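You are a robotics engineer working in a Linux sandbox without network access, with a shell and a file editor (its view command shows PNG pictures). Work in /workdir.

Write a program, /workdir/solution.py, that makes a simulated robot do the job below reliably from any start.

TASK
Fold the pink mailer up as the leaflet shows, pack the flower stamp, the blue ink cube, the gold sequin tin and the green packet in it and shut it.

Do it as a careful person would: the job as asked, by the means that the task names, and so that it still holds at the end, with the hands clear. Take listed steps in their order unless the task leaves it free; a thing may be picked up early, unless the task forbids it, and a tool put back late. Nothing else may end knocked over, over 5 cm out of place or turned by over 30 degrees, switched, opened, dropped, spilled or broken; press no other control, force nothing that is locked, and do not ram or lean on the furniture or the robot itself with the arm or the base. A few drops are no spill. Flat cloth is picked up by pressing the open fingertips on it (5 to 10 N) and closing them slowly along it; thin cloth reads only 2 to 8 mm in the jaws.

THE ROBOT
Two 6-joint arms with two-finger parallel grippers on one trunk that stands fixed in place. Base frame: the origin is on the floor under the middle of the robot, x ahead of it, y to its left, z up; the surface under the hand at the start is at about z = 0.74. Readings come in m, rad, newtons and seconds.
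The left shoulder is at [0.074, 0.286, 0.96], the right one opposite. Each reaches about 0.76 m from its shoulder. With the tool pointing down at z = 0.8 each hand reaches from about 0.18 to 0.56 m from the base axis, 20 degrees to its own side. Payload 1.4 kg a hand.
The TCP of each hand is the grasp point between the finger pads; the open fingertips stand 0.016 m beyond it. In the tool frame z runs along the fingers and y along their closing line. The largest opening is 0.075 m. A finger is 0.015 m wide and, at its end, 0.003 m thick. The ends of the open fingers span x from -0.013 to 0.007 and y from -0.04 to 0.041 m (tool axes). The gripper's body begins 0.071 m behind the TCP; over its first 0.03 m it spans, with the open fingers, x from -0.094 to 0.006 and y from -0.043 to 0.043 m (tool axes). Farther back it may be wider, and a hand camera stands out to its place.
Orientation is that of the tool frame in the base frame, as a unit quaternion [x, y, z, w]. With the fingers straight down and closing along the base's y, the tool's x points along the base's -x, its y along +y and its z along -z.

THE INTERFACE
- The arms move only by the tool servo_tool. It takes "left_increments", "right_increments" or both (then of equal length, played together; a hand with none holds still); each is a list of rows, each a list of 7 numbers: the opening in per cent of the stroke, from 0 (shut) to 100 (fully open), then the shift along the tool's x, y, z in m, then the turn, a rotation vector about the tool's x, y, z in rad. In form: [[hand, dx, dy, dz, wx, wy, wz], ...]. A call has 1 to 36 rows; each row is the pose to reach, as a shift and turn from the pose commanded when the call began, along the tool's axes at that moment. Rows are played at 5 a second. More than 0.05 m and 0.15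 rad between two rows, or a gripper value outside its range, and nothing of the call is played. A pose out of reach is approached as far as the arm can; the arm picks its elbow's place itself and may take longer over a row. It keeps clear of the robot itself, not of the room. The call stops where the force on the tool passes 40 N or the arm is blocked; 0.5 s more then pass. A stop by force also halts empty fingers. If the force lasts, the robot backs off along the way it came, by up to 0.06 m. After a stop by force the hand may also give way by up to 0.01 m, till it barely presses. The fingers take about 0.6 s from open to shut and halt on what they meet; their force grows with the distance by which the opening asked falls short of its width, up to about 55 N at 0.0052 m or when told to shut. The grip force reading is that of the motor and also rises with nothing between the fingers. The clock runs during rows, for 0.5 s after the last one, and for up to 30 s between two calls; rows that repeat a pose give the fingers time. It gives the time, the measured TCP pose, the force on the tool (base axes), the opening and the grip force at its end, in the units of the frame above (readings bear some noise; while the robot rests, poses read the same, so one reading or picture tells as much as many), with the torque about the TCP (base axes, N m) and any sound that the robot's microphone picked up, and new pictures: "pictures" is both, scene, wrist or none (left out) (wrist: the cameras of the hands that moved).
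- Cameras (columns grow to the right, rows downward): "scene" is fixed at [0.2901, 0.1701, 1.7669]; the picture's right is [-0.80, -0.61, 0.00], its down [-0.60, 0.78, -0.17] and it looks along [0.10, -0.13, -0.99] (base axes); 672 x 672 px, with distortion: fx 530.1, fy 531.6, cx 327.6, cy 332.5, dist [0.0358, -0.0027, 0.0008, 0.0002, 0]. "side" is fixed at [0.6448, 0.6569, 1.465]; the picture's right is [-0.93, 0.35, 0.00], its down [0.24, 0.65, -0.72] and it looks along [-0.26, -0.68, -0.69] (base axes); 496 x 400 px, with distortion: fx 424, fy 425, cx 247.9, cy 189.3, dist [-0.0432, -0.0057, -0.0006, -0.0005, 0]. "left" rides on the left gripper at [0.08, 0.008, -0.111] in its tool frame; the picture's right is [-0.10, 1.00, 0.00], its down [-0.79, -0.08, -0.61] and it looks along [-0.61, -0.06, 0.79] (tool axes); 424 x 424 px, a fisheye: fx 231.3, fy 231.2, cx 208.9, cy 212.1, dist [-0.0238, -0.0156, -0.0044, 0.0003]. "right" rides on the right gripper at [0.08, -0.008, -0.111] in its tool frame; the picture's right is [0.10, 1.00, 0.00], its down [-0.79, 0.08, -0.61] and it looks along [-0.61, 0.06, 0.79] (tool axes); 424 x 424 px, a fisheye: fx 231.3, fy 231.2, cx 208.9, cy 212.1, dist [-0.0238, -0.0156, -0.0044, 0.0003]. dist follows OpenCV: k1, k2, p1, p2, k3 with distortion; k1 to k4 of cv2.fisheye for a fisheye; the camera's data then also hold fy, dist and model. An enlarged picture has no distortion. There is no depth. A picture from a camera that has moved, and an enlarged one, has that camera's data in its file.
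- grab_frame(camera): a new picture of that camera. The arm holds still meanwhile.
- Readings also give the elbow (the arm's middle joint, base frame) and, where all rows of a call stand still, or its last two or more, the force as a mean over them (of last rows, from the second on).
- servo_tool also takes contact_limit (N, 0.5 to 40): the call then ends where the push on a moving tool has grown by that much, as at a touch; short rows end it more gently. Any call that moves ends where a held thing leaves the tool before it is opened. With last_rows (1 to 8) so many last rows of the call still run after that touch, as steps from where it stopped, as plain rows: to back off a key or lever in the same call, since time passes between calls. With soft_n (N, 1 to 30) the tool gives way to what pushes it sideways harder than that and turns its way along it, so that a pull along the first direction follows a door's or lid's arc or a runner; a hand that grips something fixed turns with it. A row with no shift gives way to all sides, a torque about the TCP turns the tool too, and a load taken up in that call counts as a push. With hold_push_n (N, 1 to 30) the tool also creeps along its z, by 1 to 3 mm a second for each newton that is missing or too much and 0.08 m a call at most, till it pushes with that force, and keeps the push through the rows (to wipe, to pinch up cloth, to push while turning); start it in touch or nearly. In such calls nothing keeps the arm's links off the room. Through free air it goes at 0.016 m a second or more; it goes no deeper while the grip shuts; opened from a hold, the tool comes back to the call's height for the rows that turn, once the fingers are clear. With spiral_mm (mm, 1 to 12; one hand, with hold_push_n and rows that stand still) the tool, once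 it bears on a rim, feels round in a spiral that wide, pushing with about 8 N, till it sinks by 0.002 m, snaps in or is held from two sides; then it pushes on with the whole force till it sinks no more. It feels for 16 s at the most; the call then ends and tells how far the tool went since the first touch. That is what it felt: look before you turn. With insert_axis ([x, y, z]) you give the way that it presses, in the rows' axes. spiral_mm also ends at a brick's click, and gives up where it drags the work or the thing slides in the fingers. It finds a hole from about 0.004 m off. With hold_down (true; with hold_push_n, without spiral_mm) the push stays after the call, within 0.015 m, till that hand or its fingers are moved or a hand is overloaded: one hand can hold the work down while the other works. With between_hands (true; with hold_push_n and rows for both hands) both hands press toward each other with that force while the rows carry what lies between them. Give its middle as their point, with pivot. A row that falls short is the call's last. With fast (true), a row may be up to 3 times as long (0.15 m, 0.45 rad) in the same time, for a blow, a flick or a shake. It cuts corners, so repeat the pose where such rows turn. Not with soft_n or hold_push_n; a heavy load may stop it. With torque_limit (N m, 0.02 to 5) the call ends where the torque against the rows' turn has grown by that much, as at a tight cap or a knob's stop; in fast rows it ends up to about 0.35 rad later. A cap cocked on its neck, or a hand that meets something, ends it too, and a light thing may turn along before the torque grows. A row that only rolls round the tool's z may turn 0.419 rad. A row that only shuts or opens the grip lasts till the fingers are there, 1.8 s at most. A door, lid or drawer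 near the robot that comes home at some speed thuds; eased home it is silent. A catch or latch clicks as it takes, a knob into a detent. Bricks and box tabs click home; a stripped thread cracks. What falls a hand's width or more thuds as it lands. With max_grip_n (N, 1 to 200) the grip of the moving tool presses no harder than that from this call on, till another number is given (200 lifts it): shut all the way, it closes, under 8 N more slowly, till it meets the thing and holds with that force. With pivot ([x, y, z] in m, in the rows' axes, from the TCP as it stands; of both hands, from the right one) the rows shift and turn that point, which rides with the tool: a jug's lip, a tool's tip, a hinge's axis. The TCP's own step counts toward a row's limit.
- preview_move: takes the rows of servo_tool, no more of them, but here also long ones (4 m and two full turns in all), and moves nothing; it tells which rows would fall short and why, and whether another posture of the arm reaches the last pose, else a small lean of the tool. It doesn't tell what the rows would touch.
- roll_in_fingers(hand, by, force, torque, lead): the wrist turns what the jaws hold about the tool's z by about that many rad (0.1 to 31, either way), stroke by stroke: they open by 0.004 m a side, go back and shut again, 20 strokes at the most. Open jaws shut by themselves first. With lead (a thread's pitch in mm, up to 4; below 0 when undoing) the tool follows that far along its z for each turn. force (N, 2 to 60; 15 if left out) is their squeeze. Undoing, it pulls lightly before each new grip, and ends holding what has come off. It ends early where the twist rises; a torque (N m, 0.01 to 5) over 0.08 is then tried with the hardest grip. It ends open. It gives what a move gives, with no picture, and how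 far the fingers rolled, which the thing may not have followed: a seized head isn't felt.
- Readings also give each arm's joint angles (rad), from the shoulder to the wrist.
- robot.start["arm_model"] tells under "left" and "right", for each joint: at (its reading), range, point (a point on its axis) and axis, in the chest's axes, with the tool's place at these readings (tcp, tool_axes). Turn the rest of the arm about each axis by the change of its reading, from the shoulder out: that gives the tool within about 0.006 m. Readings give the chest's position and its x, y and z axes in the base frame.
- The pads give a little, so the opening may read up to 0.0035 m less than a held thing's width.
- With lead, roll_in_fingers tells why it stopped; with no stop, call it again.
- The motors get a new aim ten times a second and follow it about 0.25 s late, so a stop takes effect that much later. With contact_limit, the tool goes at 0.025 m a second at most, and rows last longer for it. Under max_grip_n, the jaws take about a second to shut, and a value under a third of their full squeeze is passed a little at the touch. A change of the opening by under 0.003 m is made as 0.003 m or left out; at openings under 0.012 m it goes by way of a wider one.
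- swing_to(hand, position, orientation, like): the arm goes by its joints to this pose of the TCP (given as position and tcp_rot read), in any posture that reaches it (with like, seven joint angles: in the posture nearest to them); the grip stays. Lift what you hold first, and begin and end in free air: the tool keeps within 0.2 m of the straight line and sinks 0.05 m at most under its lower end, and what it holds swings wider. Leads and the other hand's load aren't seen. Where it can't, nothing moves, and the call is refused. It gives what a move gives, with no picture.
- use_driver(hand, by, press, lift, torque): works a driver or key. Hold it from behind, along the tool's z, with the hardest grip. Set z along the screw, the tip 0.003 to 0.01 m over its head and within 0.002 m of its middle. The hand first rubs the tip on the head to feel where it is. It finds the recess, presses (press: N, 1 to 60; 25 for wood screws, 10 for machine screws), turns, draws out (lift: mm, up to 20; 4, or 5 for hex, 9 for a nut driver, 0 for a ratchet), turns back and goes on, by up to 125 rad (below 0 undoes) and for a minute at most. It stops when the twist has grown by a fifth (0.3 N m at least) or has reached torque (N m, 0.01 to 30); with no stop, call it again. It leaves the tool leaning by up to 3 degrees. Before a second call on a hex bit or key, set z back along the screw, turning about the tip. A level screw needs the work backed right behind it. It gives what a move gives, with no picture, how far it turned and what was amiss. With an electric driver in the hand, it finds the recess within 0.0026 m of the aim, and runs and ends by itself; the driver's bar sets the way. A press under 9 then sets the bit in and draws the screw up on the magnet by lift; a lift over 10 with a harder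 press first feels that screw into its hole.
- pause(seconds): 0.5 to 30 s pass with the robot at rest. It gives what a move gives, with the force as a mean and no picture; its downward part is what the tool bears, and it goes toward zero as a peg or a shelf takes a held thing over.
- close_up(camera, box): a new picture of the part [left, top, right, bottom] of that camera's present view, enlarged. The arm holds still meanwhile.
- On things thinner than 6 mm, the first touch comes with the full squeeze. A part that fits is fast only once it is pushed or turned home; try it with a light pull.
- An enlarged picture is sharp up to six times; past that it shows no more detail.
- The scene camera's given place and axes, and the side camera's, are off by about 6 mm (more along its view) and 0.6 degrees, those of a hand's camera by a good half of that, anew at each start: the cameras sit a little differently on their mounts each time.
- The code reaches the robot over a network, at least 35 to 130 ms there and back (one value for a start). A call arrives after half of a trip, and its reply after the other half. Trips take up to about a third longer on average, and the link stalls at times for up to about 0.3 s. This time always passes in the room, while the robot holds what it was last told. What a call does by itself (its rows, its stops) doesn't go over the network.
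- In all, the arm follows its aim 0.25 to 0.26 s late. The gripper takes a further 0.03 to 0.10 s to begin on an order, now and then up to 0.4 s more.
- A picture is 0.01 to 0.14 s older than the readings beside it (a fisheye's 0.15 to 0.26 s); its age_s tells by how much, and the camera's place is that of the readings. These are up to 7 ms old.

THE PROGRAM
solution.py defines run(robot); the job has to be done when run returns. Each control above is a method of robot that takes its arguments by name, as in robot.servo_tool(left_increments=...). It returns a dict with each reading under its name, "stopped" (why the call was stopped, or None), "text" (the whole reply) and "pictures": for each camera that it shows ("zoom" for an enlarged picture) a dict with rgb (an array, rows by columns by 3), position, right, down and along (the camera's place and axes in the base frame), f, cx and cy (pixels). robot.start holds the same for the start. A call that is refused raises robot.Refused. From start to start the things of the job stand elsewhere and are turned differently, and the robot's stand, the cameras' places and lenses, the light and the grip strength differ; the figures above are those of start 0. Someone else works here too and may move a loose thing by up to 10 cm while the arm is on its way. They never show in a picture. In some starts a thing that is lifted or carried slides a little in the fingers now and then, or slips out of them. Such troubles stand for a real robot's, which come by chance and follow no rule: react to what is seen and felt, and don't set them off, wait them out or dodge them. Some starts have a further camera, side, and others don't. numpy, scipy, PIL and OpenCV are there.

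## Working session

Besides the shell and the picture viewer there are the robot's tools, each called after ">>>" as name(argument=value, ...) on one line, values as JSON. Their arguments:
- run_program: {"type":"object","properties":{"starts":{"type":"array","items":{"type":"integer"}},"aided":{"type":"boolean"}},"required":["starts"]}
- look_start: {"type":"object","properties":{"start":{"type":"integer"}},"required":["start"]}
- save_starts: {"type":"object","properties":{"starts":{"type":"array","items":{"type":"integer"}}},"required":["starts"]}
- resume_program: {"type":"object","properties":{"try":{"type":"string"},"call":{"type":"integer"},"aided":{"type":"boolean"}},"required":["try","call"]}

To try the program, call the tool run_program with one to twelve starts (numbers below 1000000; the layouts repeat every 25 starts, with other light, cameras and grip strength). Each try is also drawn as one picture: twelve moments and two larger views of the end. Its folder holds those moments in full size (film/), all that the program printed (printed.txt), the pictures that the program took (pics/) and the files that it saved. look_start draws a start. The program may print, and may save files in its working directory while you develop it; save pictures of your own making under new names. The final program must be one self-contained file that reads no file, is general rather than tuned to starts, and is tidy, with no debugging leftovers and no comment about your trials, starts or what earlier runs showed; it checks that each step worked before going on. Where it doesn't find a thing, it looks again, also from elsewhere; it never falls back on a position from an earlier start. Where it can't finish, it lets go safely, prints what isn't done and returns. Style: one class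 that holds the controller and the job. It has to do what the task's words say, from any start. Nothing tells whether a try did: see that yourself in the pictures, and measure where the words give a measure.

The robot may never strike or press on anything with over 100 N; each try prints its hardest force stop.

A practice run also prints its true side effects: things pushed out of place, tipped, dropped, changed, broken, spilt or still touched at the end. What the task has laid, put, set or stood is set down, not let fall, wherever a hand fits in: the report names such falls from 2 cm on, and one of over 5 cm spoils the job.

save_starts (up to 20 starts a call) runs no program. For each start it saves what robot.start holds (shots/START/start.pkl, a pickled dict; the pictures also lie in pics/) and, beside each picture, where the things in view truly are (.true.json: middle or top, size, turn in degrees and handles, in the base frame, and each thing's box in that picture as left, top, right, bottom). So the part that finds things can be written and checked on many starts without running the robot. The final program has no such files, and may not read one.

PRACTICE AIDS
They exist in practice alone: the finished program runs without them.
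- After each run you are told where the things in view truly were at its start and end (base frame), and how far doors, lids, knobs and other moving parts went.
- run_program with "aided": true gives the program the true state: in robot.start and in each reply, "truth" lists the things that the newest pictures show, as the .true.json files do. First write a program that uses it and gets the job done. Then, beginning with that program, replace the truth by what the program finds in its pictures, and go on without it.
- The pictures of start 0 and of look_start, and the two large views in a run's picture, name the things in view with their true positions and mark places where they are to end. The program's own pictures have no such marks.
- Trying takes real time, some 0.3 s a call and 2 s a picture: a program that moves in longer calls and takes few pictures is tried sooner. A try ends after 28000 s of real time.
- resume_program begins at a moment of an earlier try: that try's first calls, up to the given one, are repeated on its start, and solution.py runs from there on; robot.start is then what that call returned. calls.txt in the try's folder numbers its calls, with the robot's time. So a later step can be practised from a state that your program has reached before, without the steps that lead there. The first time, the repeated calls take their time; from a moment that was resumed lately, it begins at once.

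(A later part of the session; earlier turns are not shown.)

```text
truly, parts that move: pink mailer front wall turns from 90 (shut) to 0 (open) degrees: 0 at the start, 0 to 155.8 on the way, 89.7 at the end; pink mailer right front ear turns from 90 (shut) to 0 (open) degrees: -0 at the start, -61.5 to 152.5 on the way, 89.5 at the end; pink mailer right outer wall turns from 90 (shut) to 0 (open) degrees: 0 at the start, -11.9 to 90.4 on the way, 89.6 at the end; pink mailer right wall top turns from 90 (shut) to 0 (open) degrees: 0 at the start, -0.4 to 98.3 on the way, 89.6 at the end; pink mailer left front ear turns from 90 (shut) to 0 (open) degrees: -0 at the start, -61.5 to 158 on the way, 89.5 at the end; pink mailer right inner wall turns from 90 (shut) to 0 (open) degrees: 0 at the start, 0 to 106 on the way, 89.8 at the end; pink mailer back wall turns from 90 (shut) to 0 (open) degrees: -0 at the start, -0.1 to 92.2 on the way, 89.3 at the end; pink mailer right back ear turns from 90 (shut) to 0 (open) degrees: 0 at the start, -70.5 to 146.7 on the way, 89.6 at the end
Trouble with packing the flower stamp: the right hand does not hold the good.
Trouble with packing the green packet: the right hand does not hold the good.
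The mailer is folded, packed and shut.

start 7008: the program ran to its end; ended at 853 s after 516 calls; force stops 0; side effects: none; picture: runs/144_start7008/film.png
truly, at the start (base frame, m): pink mailer middle [0.396, 0.203, 0.741], turned -73.0 degrees; flower stamp middle [0.613, -0.247, 0.757], turned 75.0 degrees; pink mailer inside top [0.4, 0.204, 0.743], turned -73.0 degrees; blue ink cube middle [0.545, -0.22, 0.757], turned 61.0 degrees; gold sequin tin middle [0.476, -0.193, 0.757], turned 69.0 degrees; green packet middle [0.408, -0.166, 0.757], turned 73.0 degrees; pink mailer front wall middle [0.308, 0.175, 0.741], turned to 0.0 degrees (shut 90.0, open 0.0); pink mailer right front ear middle [0.345, 0.059, 0.741], turned to -0.0 degrees (shut 90.0, open 0.0); pink mailer right outer wall middle [0.435, 0.079, 0.741], turned to 0.0 degrees (shut 90.0, open 0.0); pink mailer back wall middle [0.485, 0.23, 0.741], turned to -0.0 degrees (shut 90.0, open 0.0); pink mailer right wall top middle [0.446, 0.045, 0.741], turned to 0.0 degrees (shut 90.0, open 0.0); pink mailer left front ear middle [0.272, 0.292, 0.741], turned to -0.0 degrees (shut 90.0, open 0.0); swap goods board middle [0.51, -0.206, 0.744], turned 69.0 degrees; pink mailer right back ear middle [0.521, 0.113, 0.741], turned to 0.0 degrees (shut 90.0, open 0.0); pink mailer left outer wall middle [0.358, 0.327, 0.741], turned to 0.0 degrees (shut 90.0, open 0.0); pink mailer right inner wall middle [0.456, 0.013, 0.741], turned to 0.0 degrees (shut 90.0, open 0.0)
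truly, at the end (base frame, m): pink mailer middle [0.422, 0.07, 0.741], turned -83.0 degrees; flower stamp middle [0.456, 0.11, 0.751], turned 96.0 degrees; pink mailer inside top [0.426, 0.071, 0.743], turned -83.0 degrees; blue ink cube middle [0.467, 0.043, 0.751], turned 97.0 degrees; gold sequin tin middle [0.393, 0.102, 0.751], turned 66.0 degrees; green packet middle [0.397, 0.034, 0.751], turned 99.0 degrees; pink mailer left wall top middle [0.41, 0.165, 0.804], turned to 90.5 degrees (shut 90.0, open 0.0); pink mailer left outer wall middle [0.41, 0.168, 0.773], turned to 89.6 degrees (shut 90.0, open 0.0); pink mailer right wall top middle [0.434, -0.024, 0.805], turned to 88.4 degrees (shut 90.0, open 0.0); pink mailer left lid wing middle [0.412, 0.157, 0.779], turned to 89.1 degrees (shut 90.0, open 0.0); pink mailer left inner wall middle [0.411, 0.161, 0.773], turned to 88.9 degrees (shut 90.0, open 0.0); pink mailer left front ear middle [0.376, 0.16, 0.772], turned to 89.5 degrees (shut 90.0, open 0.0); pink mailer left back ear middle [0.444, 0.169, 0.771], turned to 89.6 degrees (shut 90.0, open 0.0); pink mailer right outer wall middle [0.435, -0.027, 0.773], turned to 89.6 degrees (shut 90.0, open 0.0); pink mailer right front ear middle [0.4, -0.028, 0.772], turned to 89.5 degrees (shut 90.0, open 0.0); pink mailer right lid wing middle [0.434, -0.016, 0.779], turned to 89.2 degrees (shut 90.0, open 0.0)
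truly, parts that move: pink mailer front wall turns from 90 (shut) to 0 (open) degrees: 0 at the start, 0 to 157.2 on the way, 89.4 at the end; pink mailer right front ear turns from 90 (shut) to 0 (open) degrees: -0 at the start, -66.1 to 154.4 on the way, 89.5 at the end; pink mailer right outer wall turns from 90 (shut) to 0 (open) degrees: 0 at the start, -15.8 to 90.4 on the way, 89.6 at the end; pink mailer back wall turns from 90 (shut) to 0 (open) degrees: -0 at the start, -0.1 to 92.2 on the way, 91.1 at the end; pink mailer right wall top turns from 90 (shut) to 0 (open) degrees: 0 at the start, -0.3 to 98.2 on the way, 88.4 at the end; pink mailer left front ear turns from 90 (shut) to 0 (open) degrees: -0 at the start, -66.1 to 156.2 on the way, 89.5 at the end; pink mailer right back ear turns from 90 (shut) to 0 (open) degrees: 0 at the start, -71 to 146.9 on the way, 89.5 at the end; pink mailer left outer wall turns from 90 (shut) to 0 (open) degrees: 0 at the start, 0 to 90.4 on the way, 89.6 at the end
The mailer is folded, packed and shut.

start 7010: the program ran to its end; ended at 841 s after 532 calls; force stops 0; side effects: none; picture: runs/144_start7010/film.png
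truly, at the start (base frame, m): pink mailer middle [0.414, 0.229, 0.741], turned -67.0 degrees; flower stamp middle [0.561, -0.329, 0.757], turned 5.0 degrees; pink mailer inside top [0.418, 0.231, 0.743], turned -67.0 degrees; blue ink cube middle [0.563, -0.256, 0.757], turned -9.0 degrees; gold sequin tin middle [0.564, -0.182, 0.757], turned -1.0 degrees; green packet middle [0.566, -0.109, 0.757], turned 3.0 degrees; pink mailer right front ear middle [0.377, 0.081, 0.741], turned to -0.0 degrees (shut 90.0, open 0.0); pink mailer front wall middle [0.329, 0.193, 0.741], turned to 0.0 degrees (shut 90.0, open 0.0); pink mailer right outer wall middle [0.465, 0.109, 0.741], turned to 0.0 degrees (shut 90.0, open 0.0); pink mailer right wall top middle [0.478, 0.077, 0.741], turned to 0.0 degrees (shut 90.0, open 0.0); pink mailer left front ear middle [0.282, 0.306, 0.741], turned to -0.0 degrees (shut 90.0, open 0.0); pink mailer right inner wall middle [0.492, 0.046, 0.741], turned to 0.0 degrees (shut 90.0, open 0.0); swap goods board middle [0.563, -0.219, 0.744], turned -1.0 degrees; pink mailer left outer wall middle [0.364, 0.349, 0.741], turned to 0.0 degrees (shut 90.0, open 0.0); pink mailer right back ear middle [0.546, 0.152, 0.741], turned to 0.0 degrees (shut 90.0, open 0.0); pink mailer back wall middle [0.5, 0.265, 0.741], turned to -0.0 degrees (shut 90.0, open 0.0)
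truly, at the end (base frame, m): pink mailer middle [0.417, 0.069, 0.741], turned -82.0 degrees; flower stamp middle [0.442, 0.108, 0.751], turned 8.0 degrees; pink mailer inside top [0.421, 0.07, 0.743], turned -82.0 degrees; blue ink cube middle [0.459, 0.042, 0.751], turned 9.0 degrees; gold sequin tin middle [0.383, 0.097, 0.751], turned 7.0 degrees; green packet middle [0.399, 0.031, 0.751], turned 8.0 degrees; pink mailer left wall top middle [0.403, 0.163, 0.804], turned to 90.7 degrees (shut 90.0, open 0.0); pink mailer left outer wall middle [0.402, 0.167, 0.773], turned to 89.6 degrees (shut 90.0, open 0.0); pink mailer right wall top middle [0.431, -0.025, 0.805], turned to 88.7 degrees (shut 90.0, open 0.0); pink mailer left lid wing middle [0.405, 0.156, 0.779], turned to 89.3 degrees (shut 90.0, open 0.0); pink mailer left inner wall middle [0.403, 0.16, 0.773], turned to 88.6 degrees (shut 90.0, open 0.0); pink mailer left front ear middle [0.369, 0.158, 0.772], turned to 89.5 degrees (shut 90.0, open 0.0); pink mailer left back ear middle [0.436, 0.168, 0.771], turned to 89.6 degrees (shut 90.0, open 0.0); pink mailer right outer wall middle [0.431, -0.028, 0.773], turned to 89.6 degrees (shut 90.0, open 0.0); pink mailer right front ear middle [0.397, -0.03, 0.772], turned to 89.5 degrees (shut 90.0, open 0.0); pink mailer right lid wing middle [0.43, -0.017, 0.779], turned to 89.2 degrees (shut 90.0, open 0.0)
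truly, parts that move: pink mailer right front ear turns from 90 (shut) to 0 (open) degrees: -0 at the start, -64.5 to 155.5 on the way, 89.5 at the end; pink mailer front wall turns from 90 (shut) to 0 (open) degrees: 0 at the start, 0 to 156.8 on the way, 89.5 at the end; pink mailer right outer wall turns from 90 (shut) to 0 (open) degrees: 0 at the start, -13.3 to 90.4 on the way, 89.6 at the end; pink mailer right wall top turns from 90 (shut) to 0 (open) degrees: 0 at the start, -0.2 to 98.2 on the way, 88.7 at the end; pink mailer left front ear turns from 90 (shut) to 0 (open) degrees: -0 at the start, -64.5 to 156.9 on the way, 89.5 at the end; pink mailer right inner wall turns from 90 (shut) to 0 (open) degrees: 0 at the start, 0 to 105.6 on the way, 90.6 at the end; pink mailer left outer wall turns from 90 (shut) to 0 (open) degrees: 0 at the start, 0 to 90.4 on the way, 89.6 at the end; pink mailer right back ear turns from 90 (shut) to 0 (open) degrees: 0 at the start, -72.3 to 145.9 on the way, 89.5 at the end
The mailer is folded, packed and shut.

start 7011: the program ran to its end; ended at 862 s after 532 calls; force stops 0; side effects: none; picture: runs/144_start7011/film.png
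truly, at the start (base frame, m): pink mailer middle [0.331, 0.162, 0.741], turned -76.0 degrees; flower stamp middle [0.663, 0.039, 0.757], turned 169.0 degrees; pink mailer inside top [0.335, 0.163, 0.743], turned -76.0 degrees; blue ink cube middle [0.641, -0.031, 0.757], turned 155.0 degrees; gold sequin tin middle [0.62, -0.102, 0.757], turned 163.0 degrees; green packet middle [0.598, -0.171, 0.757], turned 167.0 degrees; pink mailer front wall middle [0.241, 0.139, 0.741], turned to 0.0 degrees (shut 90.0, open 0.0); pink mailer left front ear middle [0.212, 0.258, 0.741], turned to -0.0 degrees (shut 90.0, open 0.0); pink mailer left outer wall middle [0.299, 0.288, 0.741], turned to 0.0 degrees (shut 90.0, open 0.0); pink mailer back wall middle [0.421, 0.186, 0.741], turned to -0.0 degrees (shut 90.0, open 0.0); pink mailer right front ear middle [0.273, 0.021, 0.741], turned to -0.0 degrees (shut 90.0, open 0.0); pink mailer left wall top middle [0.29, 0.322, 0.741], turned to 0.0 degrees (shut 90.0, open 0.0); pink mailer right outer wall middle [0.364, 0.036, 0.741], turned to 0.0 degrees (shut 90.0, open 0.0); pink mailer left back ear middle [0.389, 0.304, 0.741], turned to 0.0 degrees (shut 90.0, open 0.0); pink mailer left inner wall middle [0.281, 0.355, 0.741], turned to 0.0 degrees (shut 90.0, open 0.0); pink mailer right wall top middle [0.372, 0.003, 0.741], turned to 0.0 degrees (shut 90.0, open 0.0)
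truly, at the end (base frame, m): pink mailer middle [0.4, 0.059, 0.741], turned -82.0 degrees; flower stamp middle [0.43, 0.099, 0.751], turned -173.0 degrees; pink mailer inside top [0.404, 0.06, 0.743], turned -82.0 degrees; blue ink cube middle [0.446, 0.029, 0.751], turned 98.0 degrees; gold sequin tin middle [0.367, 0.087, 0.751], turned 151.0 degrees; green packet middle [0.382, 0.02, 0.751], turned -172.0 degrees; pink mailer left wall top middle [0.387, 0.153, 0.805], turned to 90.2 degrees (shut 90.0, open 0.0); pink mailer right wall top middle [0.413, -0.035, 0.805], turned to 88.6 degrees (shut 90.0, open 0.0); pink mailer left outer wall middle [0.387, 0.157, 0.773], turned to 89.6 degrees (shut 90.0, open 0.0); pink mailer right outer wall middle [0.414, -0.038, 0.773], turned to 89.6 degrees (shut 90.0, open 0.0); pink mailer right front ear middle [0.379, -0.04, 0.772], turned to 89.5 degrees (shut 90.0, open 0.0); pink mailer left inner wall middle [0.388, 0.15, 0.773], turned to 89.2 degrees (shut 90.0, open 0.0); pink mailer left lid wing middle [0.389, 0.144, 0.779], turned to 93.0 degrees (shut 90.0, open 0.0); pink mailer right lid wing middle [0.413, -0.027, 0.779], turned to 89.1 degrees (shut 90.0, open 0.0); pink mailer right inner wall middle [0.413, -0.031, 0.774], turned to 90.7 degrees (shut 90.0, open 0.0); pink mailer left back ear middle [0.421, 0.158, 0.771], turned to 89.6 degrees (shut 90.0, open 0.0)
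truly, parts that move: pink mailer front wall turns from 90 (shut) to 0 (open) degrees: 0 at the start, 0 to 156 on the way, 89.7 at the end; pink mailer left front ear turns from 90 (shut) to 0 (open) degrees: -0 at the start, -62.1 to 156.3 on the way, 89.5 at the end; pink mailer left outer wall turns from 90 (shut) to 0 (open) degrees: 0 at the start, 0 to 90.4 on the way, 89.6 at the end; pink mailer back wall turns from 90 (shut) to 0 (open) degrees: -0 at the start, -0.1 to 92.2 on the way, 89.2 at the end; pink mailer right front ear turns from 90 (shut) to 0 (open) degrees: -0 at the start, -62.1 to 155.2 on the way, 89.5 at the end; pink mailer left wall top turns from 90 (shut) to 0 (open) degrees: 0 at the start, 0 to 98.4 on the way, 90.2 at the end; pink mailer right outer wall turns from 90 (shut) to 0 (open) degrees: 0 at the start, -17.7 to 90.4 on the way, 89.6 at the end; pink mailer left back ear turns from 90 (shut) to 0 (open) degrees: 0 at the start, -67.1 to 152.6 on the way, 89.6 at the end
The mailer is folded, packed and shut.

start 7012: the program ran to its end; ended at 971 s after 631 calls; force stops 0; side effects: none; picture: runs/144_start7012/film.png
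truly, at the start (base frame, m): pink mailer middle [0.445, 0.045, 0.741], turned -89.0 degrees; flower stamp middle [0.395, -0.292, 0.757], turned -95.0 degrees; pink mailer inside top [0.449, 0.045, 0.743], turned -89.0 degrees; blue ink cube middle [0.467, -0.305, 0.757], turned -109.0 degrees; gold sequin tin middle [0.54, -0.319, 0.757], turned -101.0 degrees; green packet middle [0.611, -0.332, 0.757], turned -97.0 degrees; pink mailer front wall middle [0.353, 0.043, 0.741], turned to 0.0 degrees (shut 90.0, open 0.0); swap goods board middle [0.503, -0.312, 0.744], turned -101.0 degrees; pink mailer left front ear middle [0.351, 0.165, 0.741], turned to -0.0 degrees (shut 90.0, open 0.0); pink mailer right front ear middle [0.357, -0.08, 0.741], turned to -0.0 degrees (shut 90.0, open 0.0); pink mailer right inner wall middle [0.45, -0.154, 0.741], turned to 0.0 degrees (shut 90.0, open 0.0); pink mailer right wall top middle [0.449, -0.12, 0.741], turned to 0.0 degrees (shut 90.0, open 0.0); pink mailer left outer wall middle [0.442, 0.175, 0.741], turned to 0.0 degrees (shut 90.0, open 0.0); pink mailer right outer wall middle [0.449, -0.085, 0.741], turned to 0.0 degrees (shut 90.0, open 0.0); pink mailer left wall top middle [0.441, 0.21, 0.741], turned to 0.0 degrees (shut 90.0, open 0.0); pink mailer left inner wall middle [0.441, 0.244, 0.741], turned to 0.0 degrees (shut 90.0, open 0.0)
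truly, at the end (base frame, m): pink mailer middle [0.447, 0.043, 0.741], turned -80.0 degrees; flower stamp middle [0.475, 0.081, 0.751], turned -80.0 degrees; pink mailer inside top [0.451, 0.044, 0.743], turned -80.0 degrees; blue ink cube middle [0.493, 0.015, 0.751], turned -81.0 degrees; gold sequin tin middle [0.415, 0.071, 0.751], turned -75.0 degrees; green packet middle [0.417, 0.001, 0.751], turned -86.0 degrees; pink mailer right wall top middle [0.463, -0.051, 0.805], turned to 87.9 degrees (shut 90.0, open 0.0); pink mailer right lid wing middle [0.461, -0.043, 0.787], turned to 89.2 degrees (shut 90.0, open 0.0); pink mailer right front ear middle [0.429, -0.057, 0.772], turned to 89.5 degrees (shut 90.0, open 0.0); pink mailer right outer wall middle [0.463, -0.054, 0.773], turned to 89.6 degrees (shut 90.0, open 0.0); pink mailer right inner wall middle [0.462, -0.047, 0.774], turned to 91.4 degrees (shut 90.0, open 0.0); pink mailer left wall top middle [0.431, 0.137, 0.804], turned to 91.3 degrees (shut 90.0, open 0.0); pink mailer right back ear middle [0.497, -0.045, 0.772], turned to 89.5 degrees (shut 90.0, open 0.0); pink mailer left outer wall middle [0.43, 0.14, 0.773], turned to 89.6 degrees (shut 90.0, open 0.0); pink mailer left lid wing middle [0.432, 0.128, 0.787], turned to 91.6 degrees (shut 90.0, open 0.0); pink mailer left inner wall middle [0.432, 0.133, 0.773], turned to 88.0 degrees (shut 90.0, open 0.0)
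truly, parts that move: pink mailer front wall turns from 90 (shut) to 0 (open) degrees: 0 at the start, 0 to 156.6 on the way, 89.8 at the end; pink mailer left front ear turns from 90 (shut) to 0 (open) degrees: -0 at the start, -63.9 to 155.9 on the way, 89.5 at the end; pink mailer right front ear turns from 90 (shut) to 0 (open) degrees: -0 at the start, -63.9 to 154.9 on the way, 89.5 at the end; pink mailer right inner wall turns from 90 (shut) to 0 (open) degrees: 0 at the start, 0 to 110.9 on the way, 91.4 at the end; pink mailer right wall top turns from 90 (shut) to 0 (open) degrees: 0 at the start, -0.3 to 98.2 on the way, 87.9 at the end; pink mailer left outer wall turns from 90 (shut) to 0 (open) degrees: 0 at the start, -0.1 to 90.4 on the way, 89.6 at the end; pink mailer right outer wall turns from 90 (shut) to 0 (open) degrees: 0 at the start, -13.8 to 90.4 on the way, 89.6 at the end; pink mailer left wall top turns from 90 (shut) to 0 (open) degrees: 0 at the start, 0 to 98.2 on the way, 91.3 at the end
Trouble with packing the blue ink cube: the right hand does not hold the good.
Trouble with shutting the lid: the lid does not stay shut.
Trouble with shutting the lid: the lid does not stay shut.
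Trouble with shutting the lid: the lid does not stay shut.
Trouble with shutting the lid: the lid does not stay shut.
Not done: shutting the lid.

start 7014: the program ran to its end; ended at 829 s after 518 calls; force stops 0; side effects: none; picture: runs/144_start7014/film.png
truly, at the start (base frame, m): pink mailer middle [0.345, 0.228, 0.741], turned -73.0 degrees; flower stamp middle [0.564, -0.272, 0.757], turned 82.0 degrees; pink mailer inside top [0.349, 0.229, 0.743], turned -73.0 degrees; blue ink cube middle [0.493, -0.255, 0.757], turned 68.0 degrees; gold sequin tin middle [0.421, -0.237, 0.757], turned 76.0 degrees; green packet middle [0.35, -0.22, 0.757], turned 80.0 degrees; pink mailer right front ear middle [0.294, 0.084, 0.741], turned to -0.0 degrees (shut 90.0, open 0.0); pink mailer right outer wall middle [0.383, 0.104, 0.741], turned to 0.0 degrees (shut 90.0, open 0.0); pink mailer right wall top middle [0.394, 0.07, 0.741], turned to 0.0 degrees (shut 90.0, open 0.0); pink mailer right inner wall middle [0.404, 0.038, 0.741], turned to 0.0 degrees (shut 90.0, open 0.0); pink mailer front wall middle [0.257, 0.201, 0.741], turned to 0.0 degrees (shut 90.0, open 0.0); pink mailer right back ear middle [0.469, 0.138, 0.741], turned to 0.0 degrees (shut 90.0, open 0.0); pink mailer back wall middle [0.435, 0.255, 0.741], turned to -0.0 degrees (shut 90.0, open 0.0); pink mailer left front ear middle [0.222, 0.318, 0.741], turned to -0.0 degrees (shut 90.0, open 0.0); pink mailer right lid wing middle [0.555, 0.177, 0.741], turned to 0.0 degrees (shut 90.0, open 0.0); swap goods board middle [0.457, -0.246, 0.744], turned 76.0 degrees
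truly, at the end (base frame, m): pink mailer middle [0.413, 0.072, 0.741], turned -84.0 degrees; flower stamp middle [0.45, 0.111, 0.751], turned 96.0 degrees; pink mailer inside top [0.417, 0.073, 0.743], turned -84.0 degrees; blue ink cube middle [0.458, 0.044, 0.751], turned 96.0 degrees; gold sequin tin middle [0.384, 0.103, 0.751], turned 80.0 degrees; green packet middle [0.389, 0.035, 0.751], turned 96.0 degrees; pink mailer right wall top middle [0.423, -0.022, 0.805], turned to 88.9 degrees (shut 90.0, open 0.0); pink mailer left wall top middle [0.403, 0.167, 0.805], turned to 90.4 degrees (shut 90.0, open 0.0); pink mailer right outer wall middle [0.424, -0.026, 0.773], turned to 89.6 degrees (shut 90.0, open 0.0); pink mailer left outer wall middle [0.403, 0.17, 0.773], turned to 89.6 degrees (shut 90.0, open 0.0); pink mailer right front ear middle [0.389, -0.026, 0.772], turned to 89.5 degrees (shut 90.0, open 0.0); pink mailer right lid wing middle [0.423, -0.014, 0.779], turned to 89.1 degrees (shut 90.0, open 0.0); pink mailer right inner wall middle [0.423, -0.019, 0.774], turned to 90.5 degrees (shut 90.0, open 0.0); pink mailer left inner wall middle [0.404, 0.163, 0.773], turned to 88.9 degrees (shut 90.0, open 0.0); pink mailer left lid wing middle [0.405, 0.159, 0.779], turned to 90.5 degrees (shut 90.0, open 0.0); pink mailer left front ear middle [0.369, 0.163, 0.772], turned to 89.5 degrees (shut 90.0, open 0.0)
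truly, parts that move: pink mailer right front ear turns from 90 (shut) to 0 (open) degrees: -0 at the start, -66.2 to 154.9 on the way, 89.5 at the end; pink mailer right outer wall turns from 90 (shut) to 0 (open) degrees: 0 at the start, -15.5 to 90.4 on the way, 89.6 at the end; pink mailer right wall top turns from 90 (shut) to 0 (open) degrees: 0 at the start, -0.3 to 98.3 on the way, 88.9 at the end; pink mailer right inner wall turns from 90 (shut) to 0 (open) degrees: 0 at the start, 0 to 108.2 on the way, 90.5 at the end; pink mailer front wall turns from 90 (shut) to 0 (open) degrees: 0 at the start, 0 to 157.3 on the way, 89.7 at the end; pink mailer right back ear turns from 90 (shut) to 0 (open) degrees: 0 at the start, -68.4 to 146.1 on the way, 89.5 at the end; pink mailer back wall turns from 90 (shut) to 0 (open) degrees: -0 at the start, -0.1 to 92.2 on the way, 89.3 at the end; pink mailer left front ear turns from 90 (shut) to 0 (open) degrees: -0 at the start, -66.2 to 154 on the way, 89.5 at the end
The mailer is folded, packed and shut.

start 7015: the program ran to its end; ended at 868 s after 522 calls; force stops 0; side effects: none; picture: runs/144_start7015/film.png
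truly, at the start (base frame, m): pink mailer middle [0.353, 0.152, 0.741], turned -74.0 degrees; flower stamp middle [0.652, -0.231, 0.757], turned 107.0 degrees; pink mailer inside top [0.357, 0.153, 0.743], turned -74.0 degrees; blue ink cube middle [0.581, -0.245, 0.757], turned 93.0 degrees; gold sequin tin middle [0.508, -0.259, 0.757], turned 101.0 degrees; green packet middle [0.436, -0.273, 0.757], turned 105.0 degrees; pink mailer right front ear middle [0.298, 0.01, 0.741], turned to -0.0 degrees (shut 90.0, open 0.0); pink mailer front wall middle [0.264, 0.127, 0.741], turned to 0.0 degrees (shut 90.0, open 0.0); pink mailer right outer wall middle [0.388, 0.027, 0.741], turned to 0.0 degrees (shut 90.0, open 0.0); pink mailer right wall top middle [0.398, -0.007, 0.741], turned to 0.0 degrees (shut 90.0, open 0.0); pink mailer right inner wall middle [0.407, -0.04, 0.741], turned to 0.0 degrees (shut 90.0, open 0.0); pink mailer right back ear middle [0.475, 0.059, 0.741], turned to 0.0 degrees (shut 90.0, open 0.0); pink mailer left front ear middle [0.232, 0.245, 0.741], turned to -0.0 degrees (shut 90.0, open 0.0); pink mailer back wall middle [0.443, 0.177, 0.741], turned to -0.0 degrees (shut 90.0, open 0.0); pink mailer left outer wall middle [0.318, 0.277, 0.741], turned to 0.0 degrees (shut 90.0, open 0.0); pink mailer left wall top middle [0.309, 0.311, 0.741], turned to 0.0 degrees (shut 90.0, open 0.0)
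truly, at the end (base frame, m): pink mailer middle [0.416, 0.068, 0.741], turned -84.0 degrees; flower stamp middle [0.445, 0.105, 0.751], turned 94.0 degrees; pink mailer inside top [0.42, 0.069, 0.743], turned -84.0 degrees; blue ink cube middle [0.454, 0.038, 0.751], turned 99.0 degrees; gold sequin tin middle [0.384, 0.098, 0.751], turned 105.0 degrees; pink mailer left wall top middle [0.406, 0.163, 0.804], turned to 90.5 degrees (shut 90.0, open 0.0); pink mailer left outer wall middle [0.405, 0.166, 0.773], turned to 89.6 degrees (shut 90.0, open 0.0); pink mailer right wall top middle [0.427, -0.026, 0.805], turned to 87.6 degrees (shut 90.0, open 0.0); pink mailer left lid wing middle [0.407, 0.155, 0.779], turned to 90.1 degrees (shut 90.0, open 0.0); pink mailer left front ear middle [0.372, 0.159, 0.772], turned to 89.5 degrees (shut 90.0, open 0.0); pink mailer left inner wall middle [0.406, 0.159, 0.773], turned to 88.9 degrees (shut 90.0, open 0.0); pink mailer left back ear middle [0.439, 0.166, 0.771], turned to 89.6 degrees (shut 90.0, open 0.0); pink mailer right outer wall middle [0.427, -0.03, 0.773], turned to 89.6 degrees (shut 90.0, open 0.0); pink mailer right lid wing middle [0.427, -0.019, 0.779], turned to 89.1 degrees (shut 90.0, open 0.0); pink mailer right front ear middle [0.393, -0.03, 0.772], turned to 89.5 degrees (shut 90.0, open 0.0); pink mailer right inner wall middle [0.426, -0.023, 0.774], turned to 91.8 degrees (shut 90.0, open 0.0)
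truly, parts that move: pink mailer right front ear turns from 90 (shut) to 0 (open) degrees: -0 at the start, -62.8 to 155.2 on the way, 89.5 at the end; pink mailer front wall turns from 90 (shut) to 0 (open) degrees: 0 at the start, 0 to 156.2 on the way, 89.6 at the end; pink mailer right outer wall turns from 90 (shut) to 0 (open) degrees: 0 at the start, -15.1 to 90.4 on the way, 89.6 at the end; pink mailer right wall top turns from 90 (shut) to 0 (open) degrees: 0 at the start, -0.3 to 98.6 on the way, 87.6 at the end; pink mailer right inner wall turns from 90 (shut) to 0 (open) degrees: 0 at the start, 0 to 110.3 on the way, 91.8 at the end; pink mailer right back ear turns from 90 (shut) to 0 (open) degrees: 0 at the start, -71.1 to 145.9 on the way, 89.5 at the end; pink mailer left front ear turns from 90 (shut) to 0 (open) degrees: -0 at the start, -62.8 to 155.2 on the way, 89.5 at the end; pink mailer back wall turns from 90 (shut) to 0 (open) degrees: -0 at the start, -0.1 to 92.2 on the way, 89.3 at the end
The mailer is folded, packed and shut.

start 7016: the program ran to its end; ended at 934 s after 572 calls; force stops 0; side effects: none; picture: runs/144_start7016/film.png
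truly, at the start (base frame, m): pink mailer middle [0.311, 0.08, 0.741], turned -53.0 degrees; flower stamp middle [0.539, -0.148, 0.757], turned -19.0 degrees; pink mailer inside top [0.314, 0.082, 0.743], turned -53.0 degrees; blue ink cube middle [0.57, -0.082, 0.757], turned -33.0 degrees; gold sequin tin middle [0.602, -0.015, 0.757], turned -25.0 degrees; green packet middle [0.633, 0.051, 0.757], turned -21.0 degrees; pink mailer back wall middle [0.385, 0.135, 0.741], turned to -0.0 degrees (shut 90.0, open 0.0); pink mailer left back ear middle [0.311, 0.232, 0.741], turned to 0.0 degrees (shut 90.0, open 0.0); pink mailer right front ear middle [0.311, -0.073, 0.741], turned to -0.0 degrees (shut 90.0, open 0.0); pink mailer lid middle [0.458, 0.19, 0.741], turned to -0.0 degrees (shut 90.0, open 0.0); pink mailer right inner wall middle [0.43, -0.08, 0.741], turned to 0.0 degrees (shut 90.0, open 0.0); pink mailer left lid wing middle [0.393, 0.279, 0.741], turned to 0.0 degrees (shut 90.0, open 0.0); pink mailer right wall top middle [0.409, -0.052, 0.741], turned to 0.0 degrees (shut 90.0, open 0.0); pink mailer left outer wall middle [0.233, 0.184, 0.741], turned to 0.0 degrees (shut 90.0, open 0.0); pink mailer right outer wall middle [0.389, -0.024, 0.741], turned to 0.0 degrees (shut 90.0, open 0.0); pink mailer left wall top middle [0.212, 0.211, 0.741], turned to 0.0 degrees (shut 90.0, open 0.0)
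truly, at the end (base frame, m): pink mailer middle [0.423, 0.084, 0.741], turned -84.0 degrees; flower stamp middle [0.454, 0.123, 0.751], turned -84.0 degrees; pink mailer inside top [0.427, 0.085, 0.743], turned -84.0 degrees; blue ink cube middle [0.467, 0.053, 0.751], turned -84.0 degrees; gold sequin tin middle [0.392, 0.115, 0.751], turned -89.0 degrees; green packet middle [0.407, 0.051, 0.751], turned 6.0 degrees; pink mailer left wall top middle [0.413, 0.179, 0.805], turned to 90.3 degrees (shut 90.0, open 0.0); pink mailer left outer wall middle [0.413, 0.182, 0.773], turned to 89.6 degrees (shut 90.0, open 0.0); pink mailer right wall top middle [0.432, -0.01, 0.805], turned to 87.1 degrees (shut 90.0, open 0.0); pink mailer left front ear middle [0.379, 0.176, 0.772], turned to 89.5 degrees (shut 90.0, open 0.0); pink mailer left lid wing middle [0.415, 0.171, 0.779], turned to 89.3 degrees (shut 90.0, open 0.0); pink mailer left inner wall middle [0.414, 0.175, 0.773], turned to 89.1 degrees (shut 90.0, open 0.0); pink mailer left back ear middle [0.447, 0.182, 0.771], turned to 89.6 degrees (shut 90.0, open 0.0); pink mailer right outer wall middle [0.433, -0.014, 0.773], turned to 89.6 degrees (shut 90.0, open 0.0); pink mailer right front ear middle [0.398, -0.014, 0.772], turned to 89.5 degrees (shut 90.0, open 0.0); pink mailer right lid wing middle [0.432, -0.002, 0.779], turned to 89.2 degrees (shut 90.0, open 0.0)
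truly, parts that move: pink mailer back wall turns from 90 (shut) to 0 (open) degrees: -0 at the start, -0.1 to 92.2 on the way, 91.2 at the end; pink mailer left back ear turns from 90 (shut) to 0 (open) degrees: 0 at the start, -70.4 to 153.3 on the way, 89.6 at the end; pink mailer right front ear turns from 90 (shut) to 0 (open) degrees: -0 at the start, -66.4 to 152.5 on the way, 89.5 at the end; pink mailer lid turns from 90 (shut) to 0 (open) degrees: -0 at the start, -26.2 to 91.5 on the way, 91.5 at the end; pink mailer right inner wall turns from 90 (shut) to 0 (open) degrees: 0 at the start, 0 to 110 on the way, 92.3 at the end; pink mailer left lid wing turns from 90 (shut) to 0 (open) degrees: 0 at the start, 0 to 152.9 on the way, 89.3 at the end; pink mailer right wall top turns from 90 (shut) to 0 (open) degrees: 0 at the start, -0.3 to 98.3 on the way, 87.1 at the end; pink mailer left outer wall turns from 90 (shut) to 0 (open) degrees: 0 at the start, 0 to 90.4 on the way, 89.6 at the end
The mailer is folded, packed and shut.

start 7017: the program ran to its end; ended at 815 s after 524 calls; force stops 0; side effects: none; picture: runs/144_start7017/film.png
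truly, at the start (base frame, m): pink mailer middle [0.418, 0.045, 0.741], turned -100.0 degrees; flower stamp middle [0.643, -0.295, 0.757], turned 91.0 degrees; pink mailer inside top [0.422, 0.044, 0.743], turned -100.0 degrees; blue ink cube middle [0.571, -0.289, 0.757], turned 77.0 degrees; gold sequin tin middle [0.497, -0.283, 0.757], turned 85.0 degrees; green packet middle [0.424, -0.277, 0.757], turned 89.0 degrees; pink mailer front wall middle [0.326, 0.061, 0.741], turned to 0.0 degrees (shut 90.0, open 0.0); pink mailer right front ear middle [0.306, -0.059, 0.741], turned to -0.0 degrees (shut 90.0, open 0.0); pink mailer right outer wall middle [0.395, -0.083, 0.741], turned to 0.0 degrees (shut 90.0, open 0.0); pink mailer right inner wall middle [0.383, -0.151, 0.741], turned to 0.0 degrees (shut 90.0, open 0.0); pink mailer left front ear middle [0.349, 0.182, 0.741], turned to -0.0 degrees (shut 90.0, open 0.0); pink mailer right wall top middle [0.389, -0.117, 0.741], turned to 0.0 degrees (shut 90.0, open 0.0); pink mailer left outer wall middle [0.44, 0.173, 0.741], turned to 0.0 degrees (shut 90.0, open 0.0); pink mailer back wall middle [0.509, 0.029, 0.741], turned to -0.0 degrees (shut 90.0, open 0.0); pink mailer right back ear middle [0.487, -0.091, 0.741], turned to 0.0 degrees (shut 90.0, open 0.0); pink mailer left wall top middle [0.447, 0.207, 0.741], turned to 0.0 degrees (shut 90.0, open 0.0)
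truly, at the end (base frame, m): pink mailer middle [0.416, 0.071, 0.741], turned -83.0 degrees; flower stamp middle [0.448, 0.109, 0.751], turned 95.0 degrees; pink mailer inside top [0.42, 0.072, 0.743], turned -83.0 degrees; blue ink cube middle [0.458, 0.042, 0.751], turned 95.0 degrees; gold sequin tin middle [0.384, 0.101, 0.751], turned 101.0 degrees; pink mailer right wall top middle [0.428, -0.023, 0.805], turned to 88.7 degrees (shut 90.0, open 0.0); pink mailer left wall top middle [0.404, 0.166, 0.804], turned to 90.5 degrees (shut 90.0, open 0.0); pink mailer right outer wall middle [0.429, -0.026, 0.773], turned to 89.6 degrees (shut 90.0, open 0.0); pink mailer left outer wall middle [0.403, 0.169, 0.773], turned to 89.6 degrees (shut 90.0, open 0.0); pink mailer right front ear middle [0.394, -0.027, 0.772], turned to 89.5 degrees (shut 90.0, open 0.0); pink mailer right lid wing middle [0.428, -0.015, 0.779], turned to 89.2 degrees (shut 90.0, open 0.0); pink mailer right inner wall middle [0.428, -0.019, 0.774], turned to 90.7 degrees (shut 90.0, open 0.0); pink mailer left lid wing middle [0.406, 0.158, 0.779], turned to 89.9 degrees (shut 90.0, open 0.0); pink mailer left inner wall middle [0.404, 0.162, 0.773], turned to 88.8 degrees (shut 90.0, open 0.0); pink mailer left front ear middle [0.37, 0.161, 0.772], turned to 89.5 degrees (shut 90.0, open 0.0); pink mailer left back ear middle [0.437, 0.17, 0.771], turned to 89.6 degrees (shut 90.0, open 0.0)
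truly, parts that move: pink mailer front wall turns from 90 (shut) to 0 (open) degrees: 0 at the start, -0.6 to 156.7 on the way, 89.7 at the end; pink mailer right front ear turns from 90 (shut) to 0 (open) degrees: -0 at the start, -64.3 to 154.2 on the way, 89.5 at the end; pink mailer right outer wall turns from 90 (shut) to 0 (open) degrees: 0 at the start, -13.1 to 90.4 on the way, 89.6 at the end; pink mailer right inner wall turns from 90 (shut) to 0 (open) degrees: 0 at the start, 0 to 109.1 on the way, 90.7 at the end; pink mailer left front ear turns from 90 (shut) to 0 (open) degrees: -0 at the start, -64.3 to 158.4 on the way, 89.5 at the end; pink mailer right wall top turns from 90 (shut) to 0 (open) degrees: 0 at the start, -0.3 to 99.5 on the way, 88.7 at the end; pink mailer left outer wall turns from 90 (shut) to 0 (open) degrees: 0 at the start, 0 to 90.4 on the way, 89.6 at the end; pink mailer back wall turns from 90 (shut) to 0 (open) degrees: -0 at the start, -0.1 to 92.2 on the way, 89.3 at the end
The mailer is folded, packed and shut.

start 7019: the program ran to its end; ended at 831 s after 531 calls; force stops 0; side effects: none; picture: runs/144_start7019/film.png
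truly, at the start (base frame, m): pink mailer middle [0.386, 0.206, 0.741], turned -69.0 degrees; flower stamp middle [0.436, -0.151, 0.757], turned -137.0 degrees; pink mailer inside top [0.389, 0.208, 0.743], turned -69.0 degrees; blue ink cube middle [0.48, -0.209, 0.757], turned -151.0 degrees; gold sequin tin middle [0.525, -0.268, 0.757], turned -143.0 degrees; green packet middle [0.569, -0.326, 0.757], turned -139.0 degrees; pink mailer right front ear middle [0.343, 0.059, 0.741], turned to -0.0 degrees (shut 90.0, open 0.0); pink mailer front wall middle [0.299, 0.174, 0.741], turned to 0.0 degrees (shut 90.0, open 0.0); pink mailer right outer wall middle [0.432, 0.085, 0.741], turned to 0.0 degrees (shut 90.0, open 0.0); pink mailer right wall top middle [0.444, 0.052, 0.741], turned to 0.0 degrees (shut 90.0, open 0.0); pink mailer right inner wall middle [0.456, 0.02, 0.741], turned to 0.0 degrees (shut 90.0, open 0.0); pink mailer left front ear middle [0.257, 0.288, 0.741], turned to -0.0 degrees (shut 90.0, open 0.0); pink mailer right back ear middle [0.515, 0.124, 0.741], turned to 0.0 degrees (shut 90.0, open 0.0); pink mailer left outer wall middle [0.34, 0.328, 0.741], turned to 0.0 degrees (shut 90.0, open 0.0); pink mailer back wall middle [0.473, 0.239, 0.741], turned to -0.0 degrees (shut 90.0, open 0.0); swap goods board middle [0.502, -0.238, 0.744], turned -143.0 degrees
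truly, at the end (base frame, m): pink mailer middle [0.423, 0.065, 0.741], turned -83.0 degrees; flower stamp middle [0.446, 0.103, 0.751], turned -173.0 degrees; pink mailer inside top [0.427, 0.066, 0.743], turned -83.0 degrees; blue ink cube middle [0.465, 0.037, 0.751], turned -174.0 degrees; gold sequin tin middle [0.391, 0.095, 0.751], turned -126.0 degrees; green packet middle [0.404, 0.028, 0.751], turned -173.0 degrees; pink mailer left wall top middle [0.411, 0.16, 0.804], turned to 91.3 degrees (shut 90.0, open 0.0); pink mailer right wall top middle [0.434, -0.029, 0.805], turned to 87.5 degrees (shut 90.0, open 0.0); pink mailer left outer wall middle [0.411, 0.163, 0.773], turned to 89.6 degrees (shut 90.0, open 0.0); pink mailer right outer wall middle [0.435, -0.033, 0.773], turned to 89.6 degrees (shut 90.0, open 0.0); pink mailer right front ear middle [0.4, -0.033, 0.772], turned to 89.5 degrees (shut 90.0, open 0.0); pink mailer right lid wing middle [0.434, -0.022, 0.779], turned to 89.1 degrees (shut 90.0, open 0.0); pink mailer left inner wall middle [0.412, 0.156, 0.773], turned to 88.0 degrees (shut 90.0, open 0.0); pink mailer right inner wall middle [0.434, -0.026, 0.774], turned to 91.9 degrees (shut 90.0, open 0.0); pink mailer left lid wing middle [0.413, 0.151, 0.779], turned to 91.9 degrees (shut 90.0, open 0.0); pink mailer left front ear middle [0.377, 0.155, 0.772], turned to 89.5 degrees (shut 90.0, open 0.0)
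truly, parts that move: pink mailer right front ear turns from 90 (shut) to 0 (open) degrees: -0 at the start, -63.5 to 152 on the way, 89.5 at the end; pink mailer front wall turns from 90 (shut) to 0 (open) degrees: 0 at the start, 0 to 156.4 on the way, 89.7 at the end; pink mailer right outer wall turns from 90 (shut) to 0 (open) degrees: 0 at the start, -16.4 to 90.4 on the way, 89.6 at the end; pink mailer right wall top turns from 90 (shut) to 0 (open) degrees: 0 at the start, -0.3 to 99.5 on the way, 87.5 at the end; pink mailer right inner wall turns from 90 (shut) to 0 (open) degrees: 0 at the start, 0 to 109.1 on the way, 91.9 at the end; pink mailer left front ear turns from 90 (shut) to 0 (open) degrees: -0 at the start, -63.5 to 160.5 on the way, 89.5 at the end; pink mailer right back ear turns from 90 (shut) to 0 (open) degrees: 0 at the start, -68.4 to 145.9 on the way, 89.6 at the end; pink mailer left outer wall turns from 90 (shut) to 0 (open) degrees: 0 at the start, 0 to 90.4 on the way, 89.6 at the end
The mailer is folded, packed and shut.
```

```bash
cd /workdir && cat runs/144_start7012/printed.txt && ls runs/144_start7012/pics | tail -50 && tail -130 runs/144_start7012/calls.txt | cut -c1-200
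```

```text
Trouble with packing the blue ink cube: the right hand does not hold the good.
Trouble with shutting the lid: the lid does not stay shut.
Trouble with shutting the lid: the lid does not stay shut.
Trouble with shutting the lid: the lid does not stay shut.
Trouble with shutting the lid: the lid does not stay shut.
Not done: shutting the lid.
549_right.json
549_right.png
557_scene.json
557_scene.png
558_left.json
558_left.png
559_right.json
559_right.png
578_scene.json
578_scene.png
579_left.json
579_left.png
580_right.json
580_right.png
590_scene.json
590_scene.png
591_left.json
591_left.png
592_right.json
592_right.png
602_scene.json
602_scene.png
603_left.json
603_left.png
604_right.json
604_right.png
614_scene.json
614_scene.png
615_left.json
615_left.png
616_right.json
616_right.png
627_scene.json
627_scene.png
628_left.json
628_left.png
629_right.json
629_right.png
639_scene.json
639_scene.png
640_left.json
640_left.png
641_right.json
641_right.png
652_scene.json
652_scene.png
653_left.json
653_left.png
654_right.json
654_right.png
502 776.8 s servo_tool
503 778.3 s servo_tool
504 779.9 s servo_tool
505 781.2 s servo_tool
506 782.5 s pause
507 782.6 s grab_frame
508 782.7 s grab_frame
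509 782.7 s grab_frame
510 788.0 s servo_tool
511 789.4 s servo_tool
512 790.7 s servo_tool
513 791.7 s servo_tool
514 792.4 s servo_tool
515 793.8 s pause
516 793.8 s grab_frame
517 793.9 s grab_frame
518 793.9 s grab_frame
519 797.5 s servo_tool
520 800.6 s servo_tool
521 805.6 s servo_tool
522 808.1 s servo_tool
523 809.5 s servo_tool
524 810.6 s servo_tool
525 812.0 s pause
526 812.0 s grab_frame
527 812.1 s grab_frame
528 812.2 s grab_frame
529 815.5 s servo_tool
530 817.9 s servo_tool
531 820.0 s servo_tool
532 821.4 s servo_tool
533 822.7 s servo_tool
534 823.7 s servo_tool
535 825.0 s servo_tool
536 827.6 s servo_tool
537 829.7 s servo_tool
538 832.7 s servo_tool
539 834.0 s servo_tool
540 835.2 s servo_tool
541 837.0 s servo_tool
542 839.9 s servo_tool
543 848.5 s pause
544 850.8 s servo_tool
545 852.6 s servo_tool
546 853.9 s pause
547 854.0 s grab_frame
548 854.0 s grab_frame
549 854.1 s grab_frame
550 856.7 s servo_tool
551 857.9 s servo_tool
552 858.8 s servo_tool
553 859.8 s servo_tool
554 861.1 s servo_tool
555 862.4 s servo_tool
556 863.4 s servo_tool
557 864.3 s servo_tool
558 865.7 s pause
559 865.7 s grab_frame
560 865.8 s grab_frame
561 865.8 s grab_frame
562 870.1 s servo_tool
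563 871.5 s servo_tool
564 872.6 s servo_tool
565 873.7 s servo_tool
566 874.7 s servo_tool
567 883.2 s pause
568 885.6 s servo_tool
569 887.3 s servo_tool
570 888.7 s pause
571 888.7 s grab_frame
572 888.8 s grab_frame
573 888.9 s grab_frame
574 891.4 s servo_tool
575 892.6 s servo_tool
576 893.5 s servo_tool
577 894.5 s servo_tool
578 895.8 s servo_tool
579 897.0 s servo_tool
580 897.9 s servo_tool
581 898.8 s servo_tool
582 900.2 s pause
583 900.2 s grab_frame
584 900.3 s grab_frame
585 900.4 s grab_frame
586 904.6 s servo_tool
587 905.9 s servo_tool
588 907.1 s servo_tool
589 908.2 s servo_tool
590 909.4 s servo_tool
591 910.1 s servo_tool
592 918.7 s pause
593 921.0 s servo_tool
594 922.8 s servo_tool
595 924.1 s pause
596 924.2 s grab_frame
597 924.3 s grab_frame
598 924.3 s grab_frame
599 927.2 s servo_tool
600 928.3 s servo_tool
601 929.3 s servo_tool
602 930.2 s servo_tool
603 931.6 s servo_tool
604 932.7 s servo_tool
605 933.7 s servo_tool
606 934.6 s servo_tool
607 935.9 s pause
608 936.0 s grab_frame
609 936.1 s grab_frame
610 936.1 s grab_frame
611 940.5 s servo_tool
612 941.8 s servo_tool
613 943.0 s servo_tool
614 944.1 s servo_tool
615 945.3 s servo_tool
616 946.2 s servo_tool
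617 954.8 s pause
618 957.1 s servo_tool
619 958.9 s servo_tool
620 960.3 s pause
621 960.3 s grab_frame
622 960.4 s grab_frame
623 960.4 s grab_frame
624 963.2 s servo_tool
625 964.4 s servo_tool
626 965.3 s servo_tool
627 966.3 s servo_tool
628 967.6 s servo_tool
629 968.8 s servo_tool
630 969.7 s servo_tool
631 970.7 s servo_tool
```

View /workdir/runs/144_start7012/film.png

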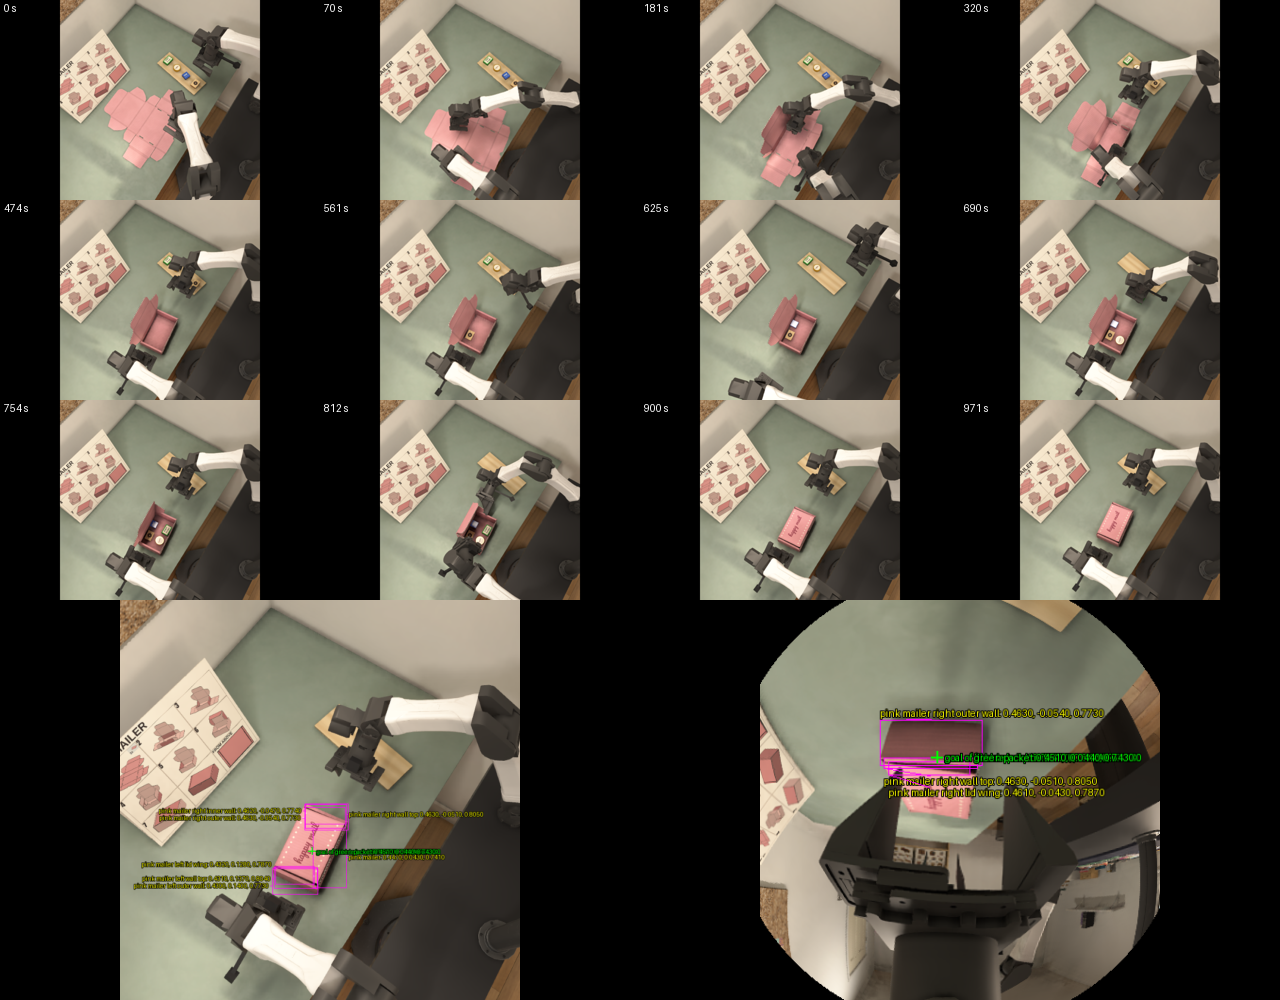

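```bash
cd /workdir && wc -l src/*.py && grep -n "def " src/*lid*.py 2>/dev/null; grep -n "does not stay shut" src/*.py
```

```text
  379 src/a_base.py
  129 src/a_goods.py
  207 src/b_control.py
  232 src/c_vision.py
  546 src/d_fold.py
  239 src/e_pack.py
  189 src/f_shut.py
 1921 total
src/f_shut.py:138:            raise RuntimeError("the lid does not stay shut")
```

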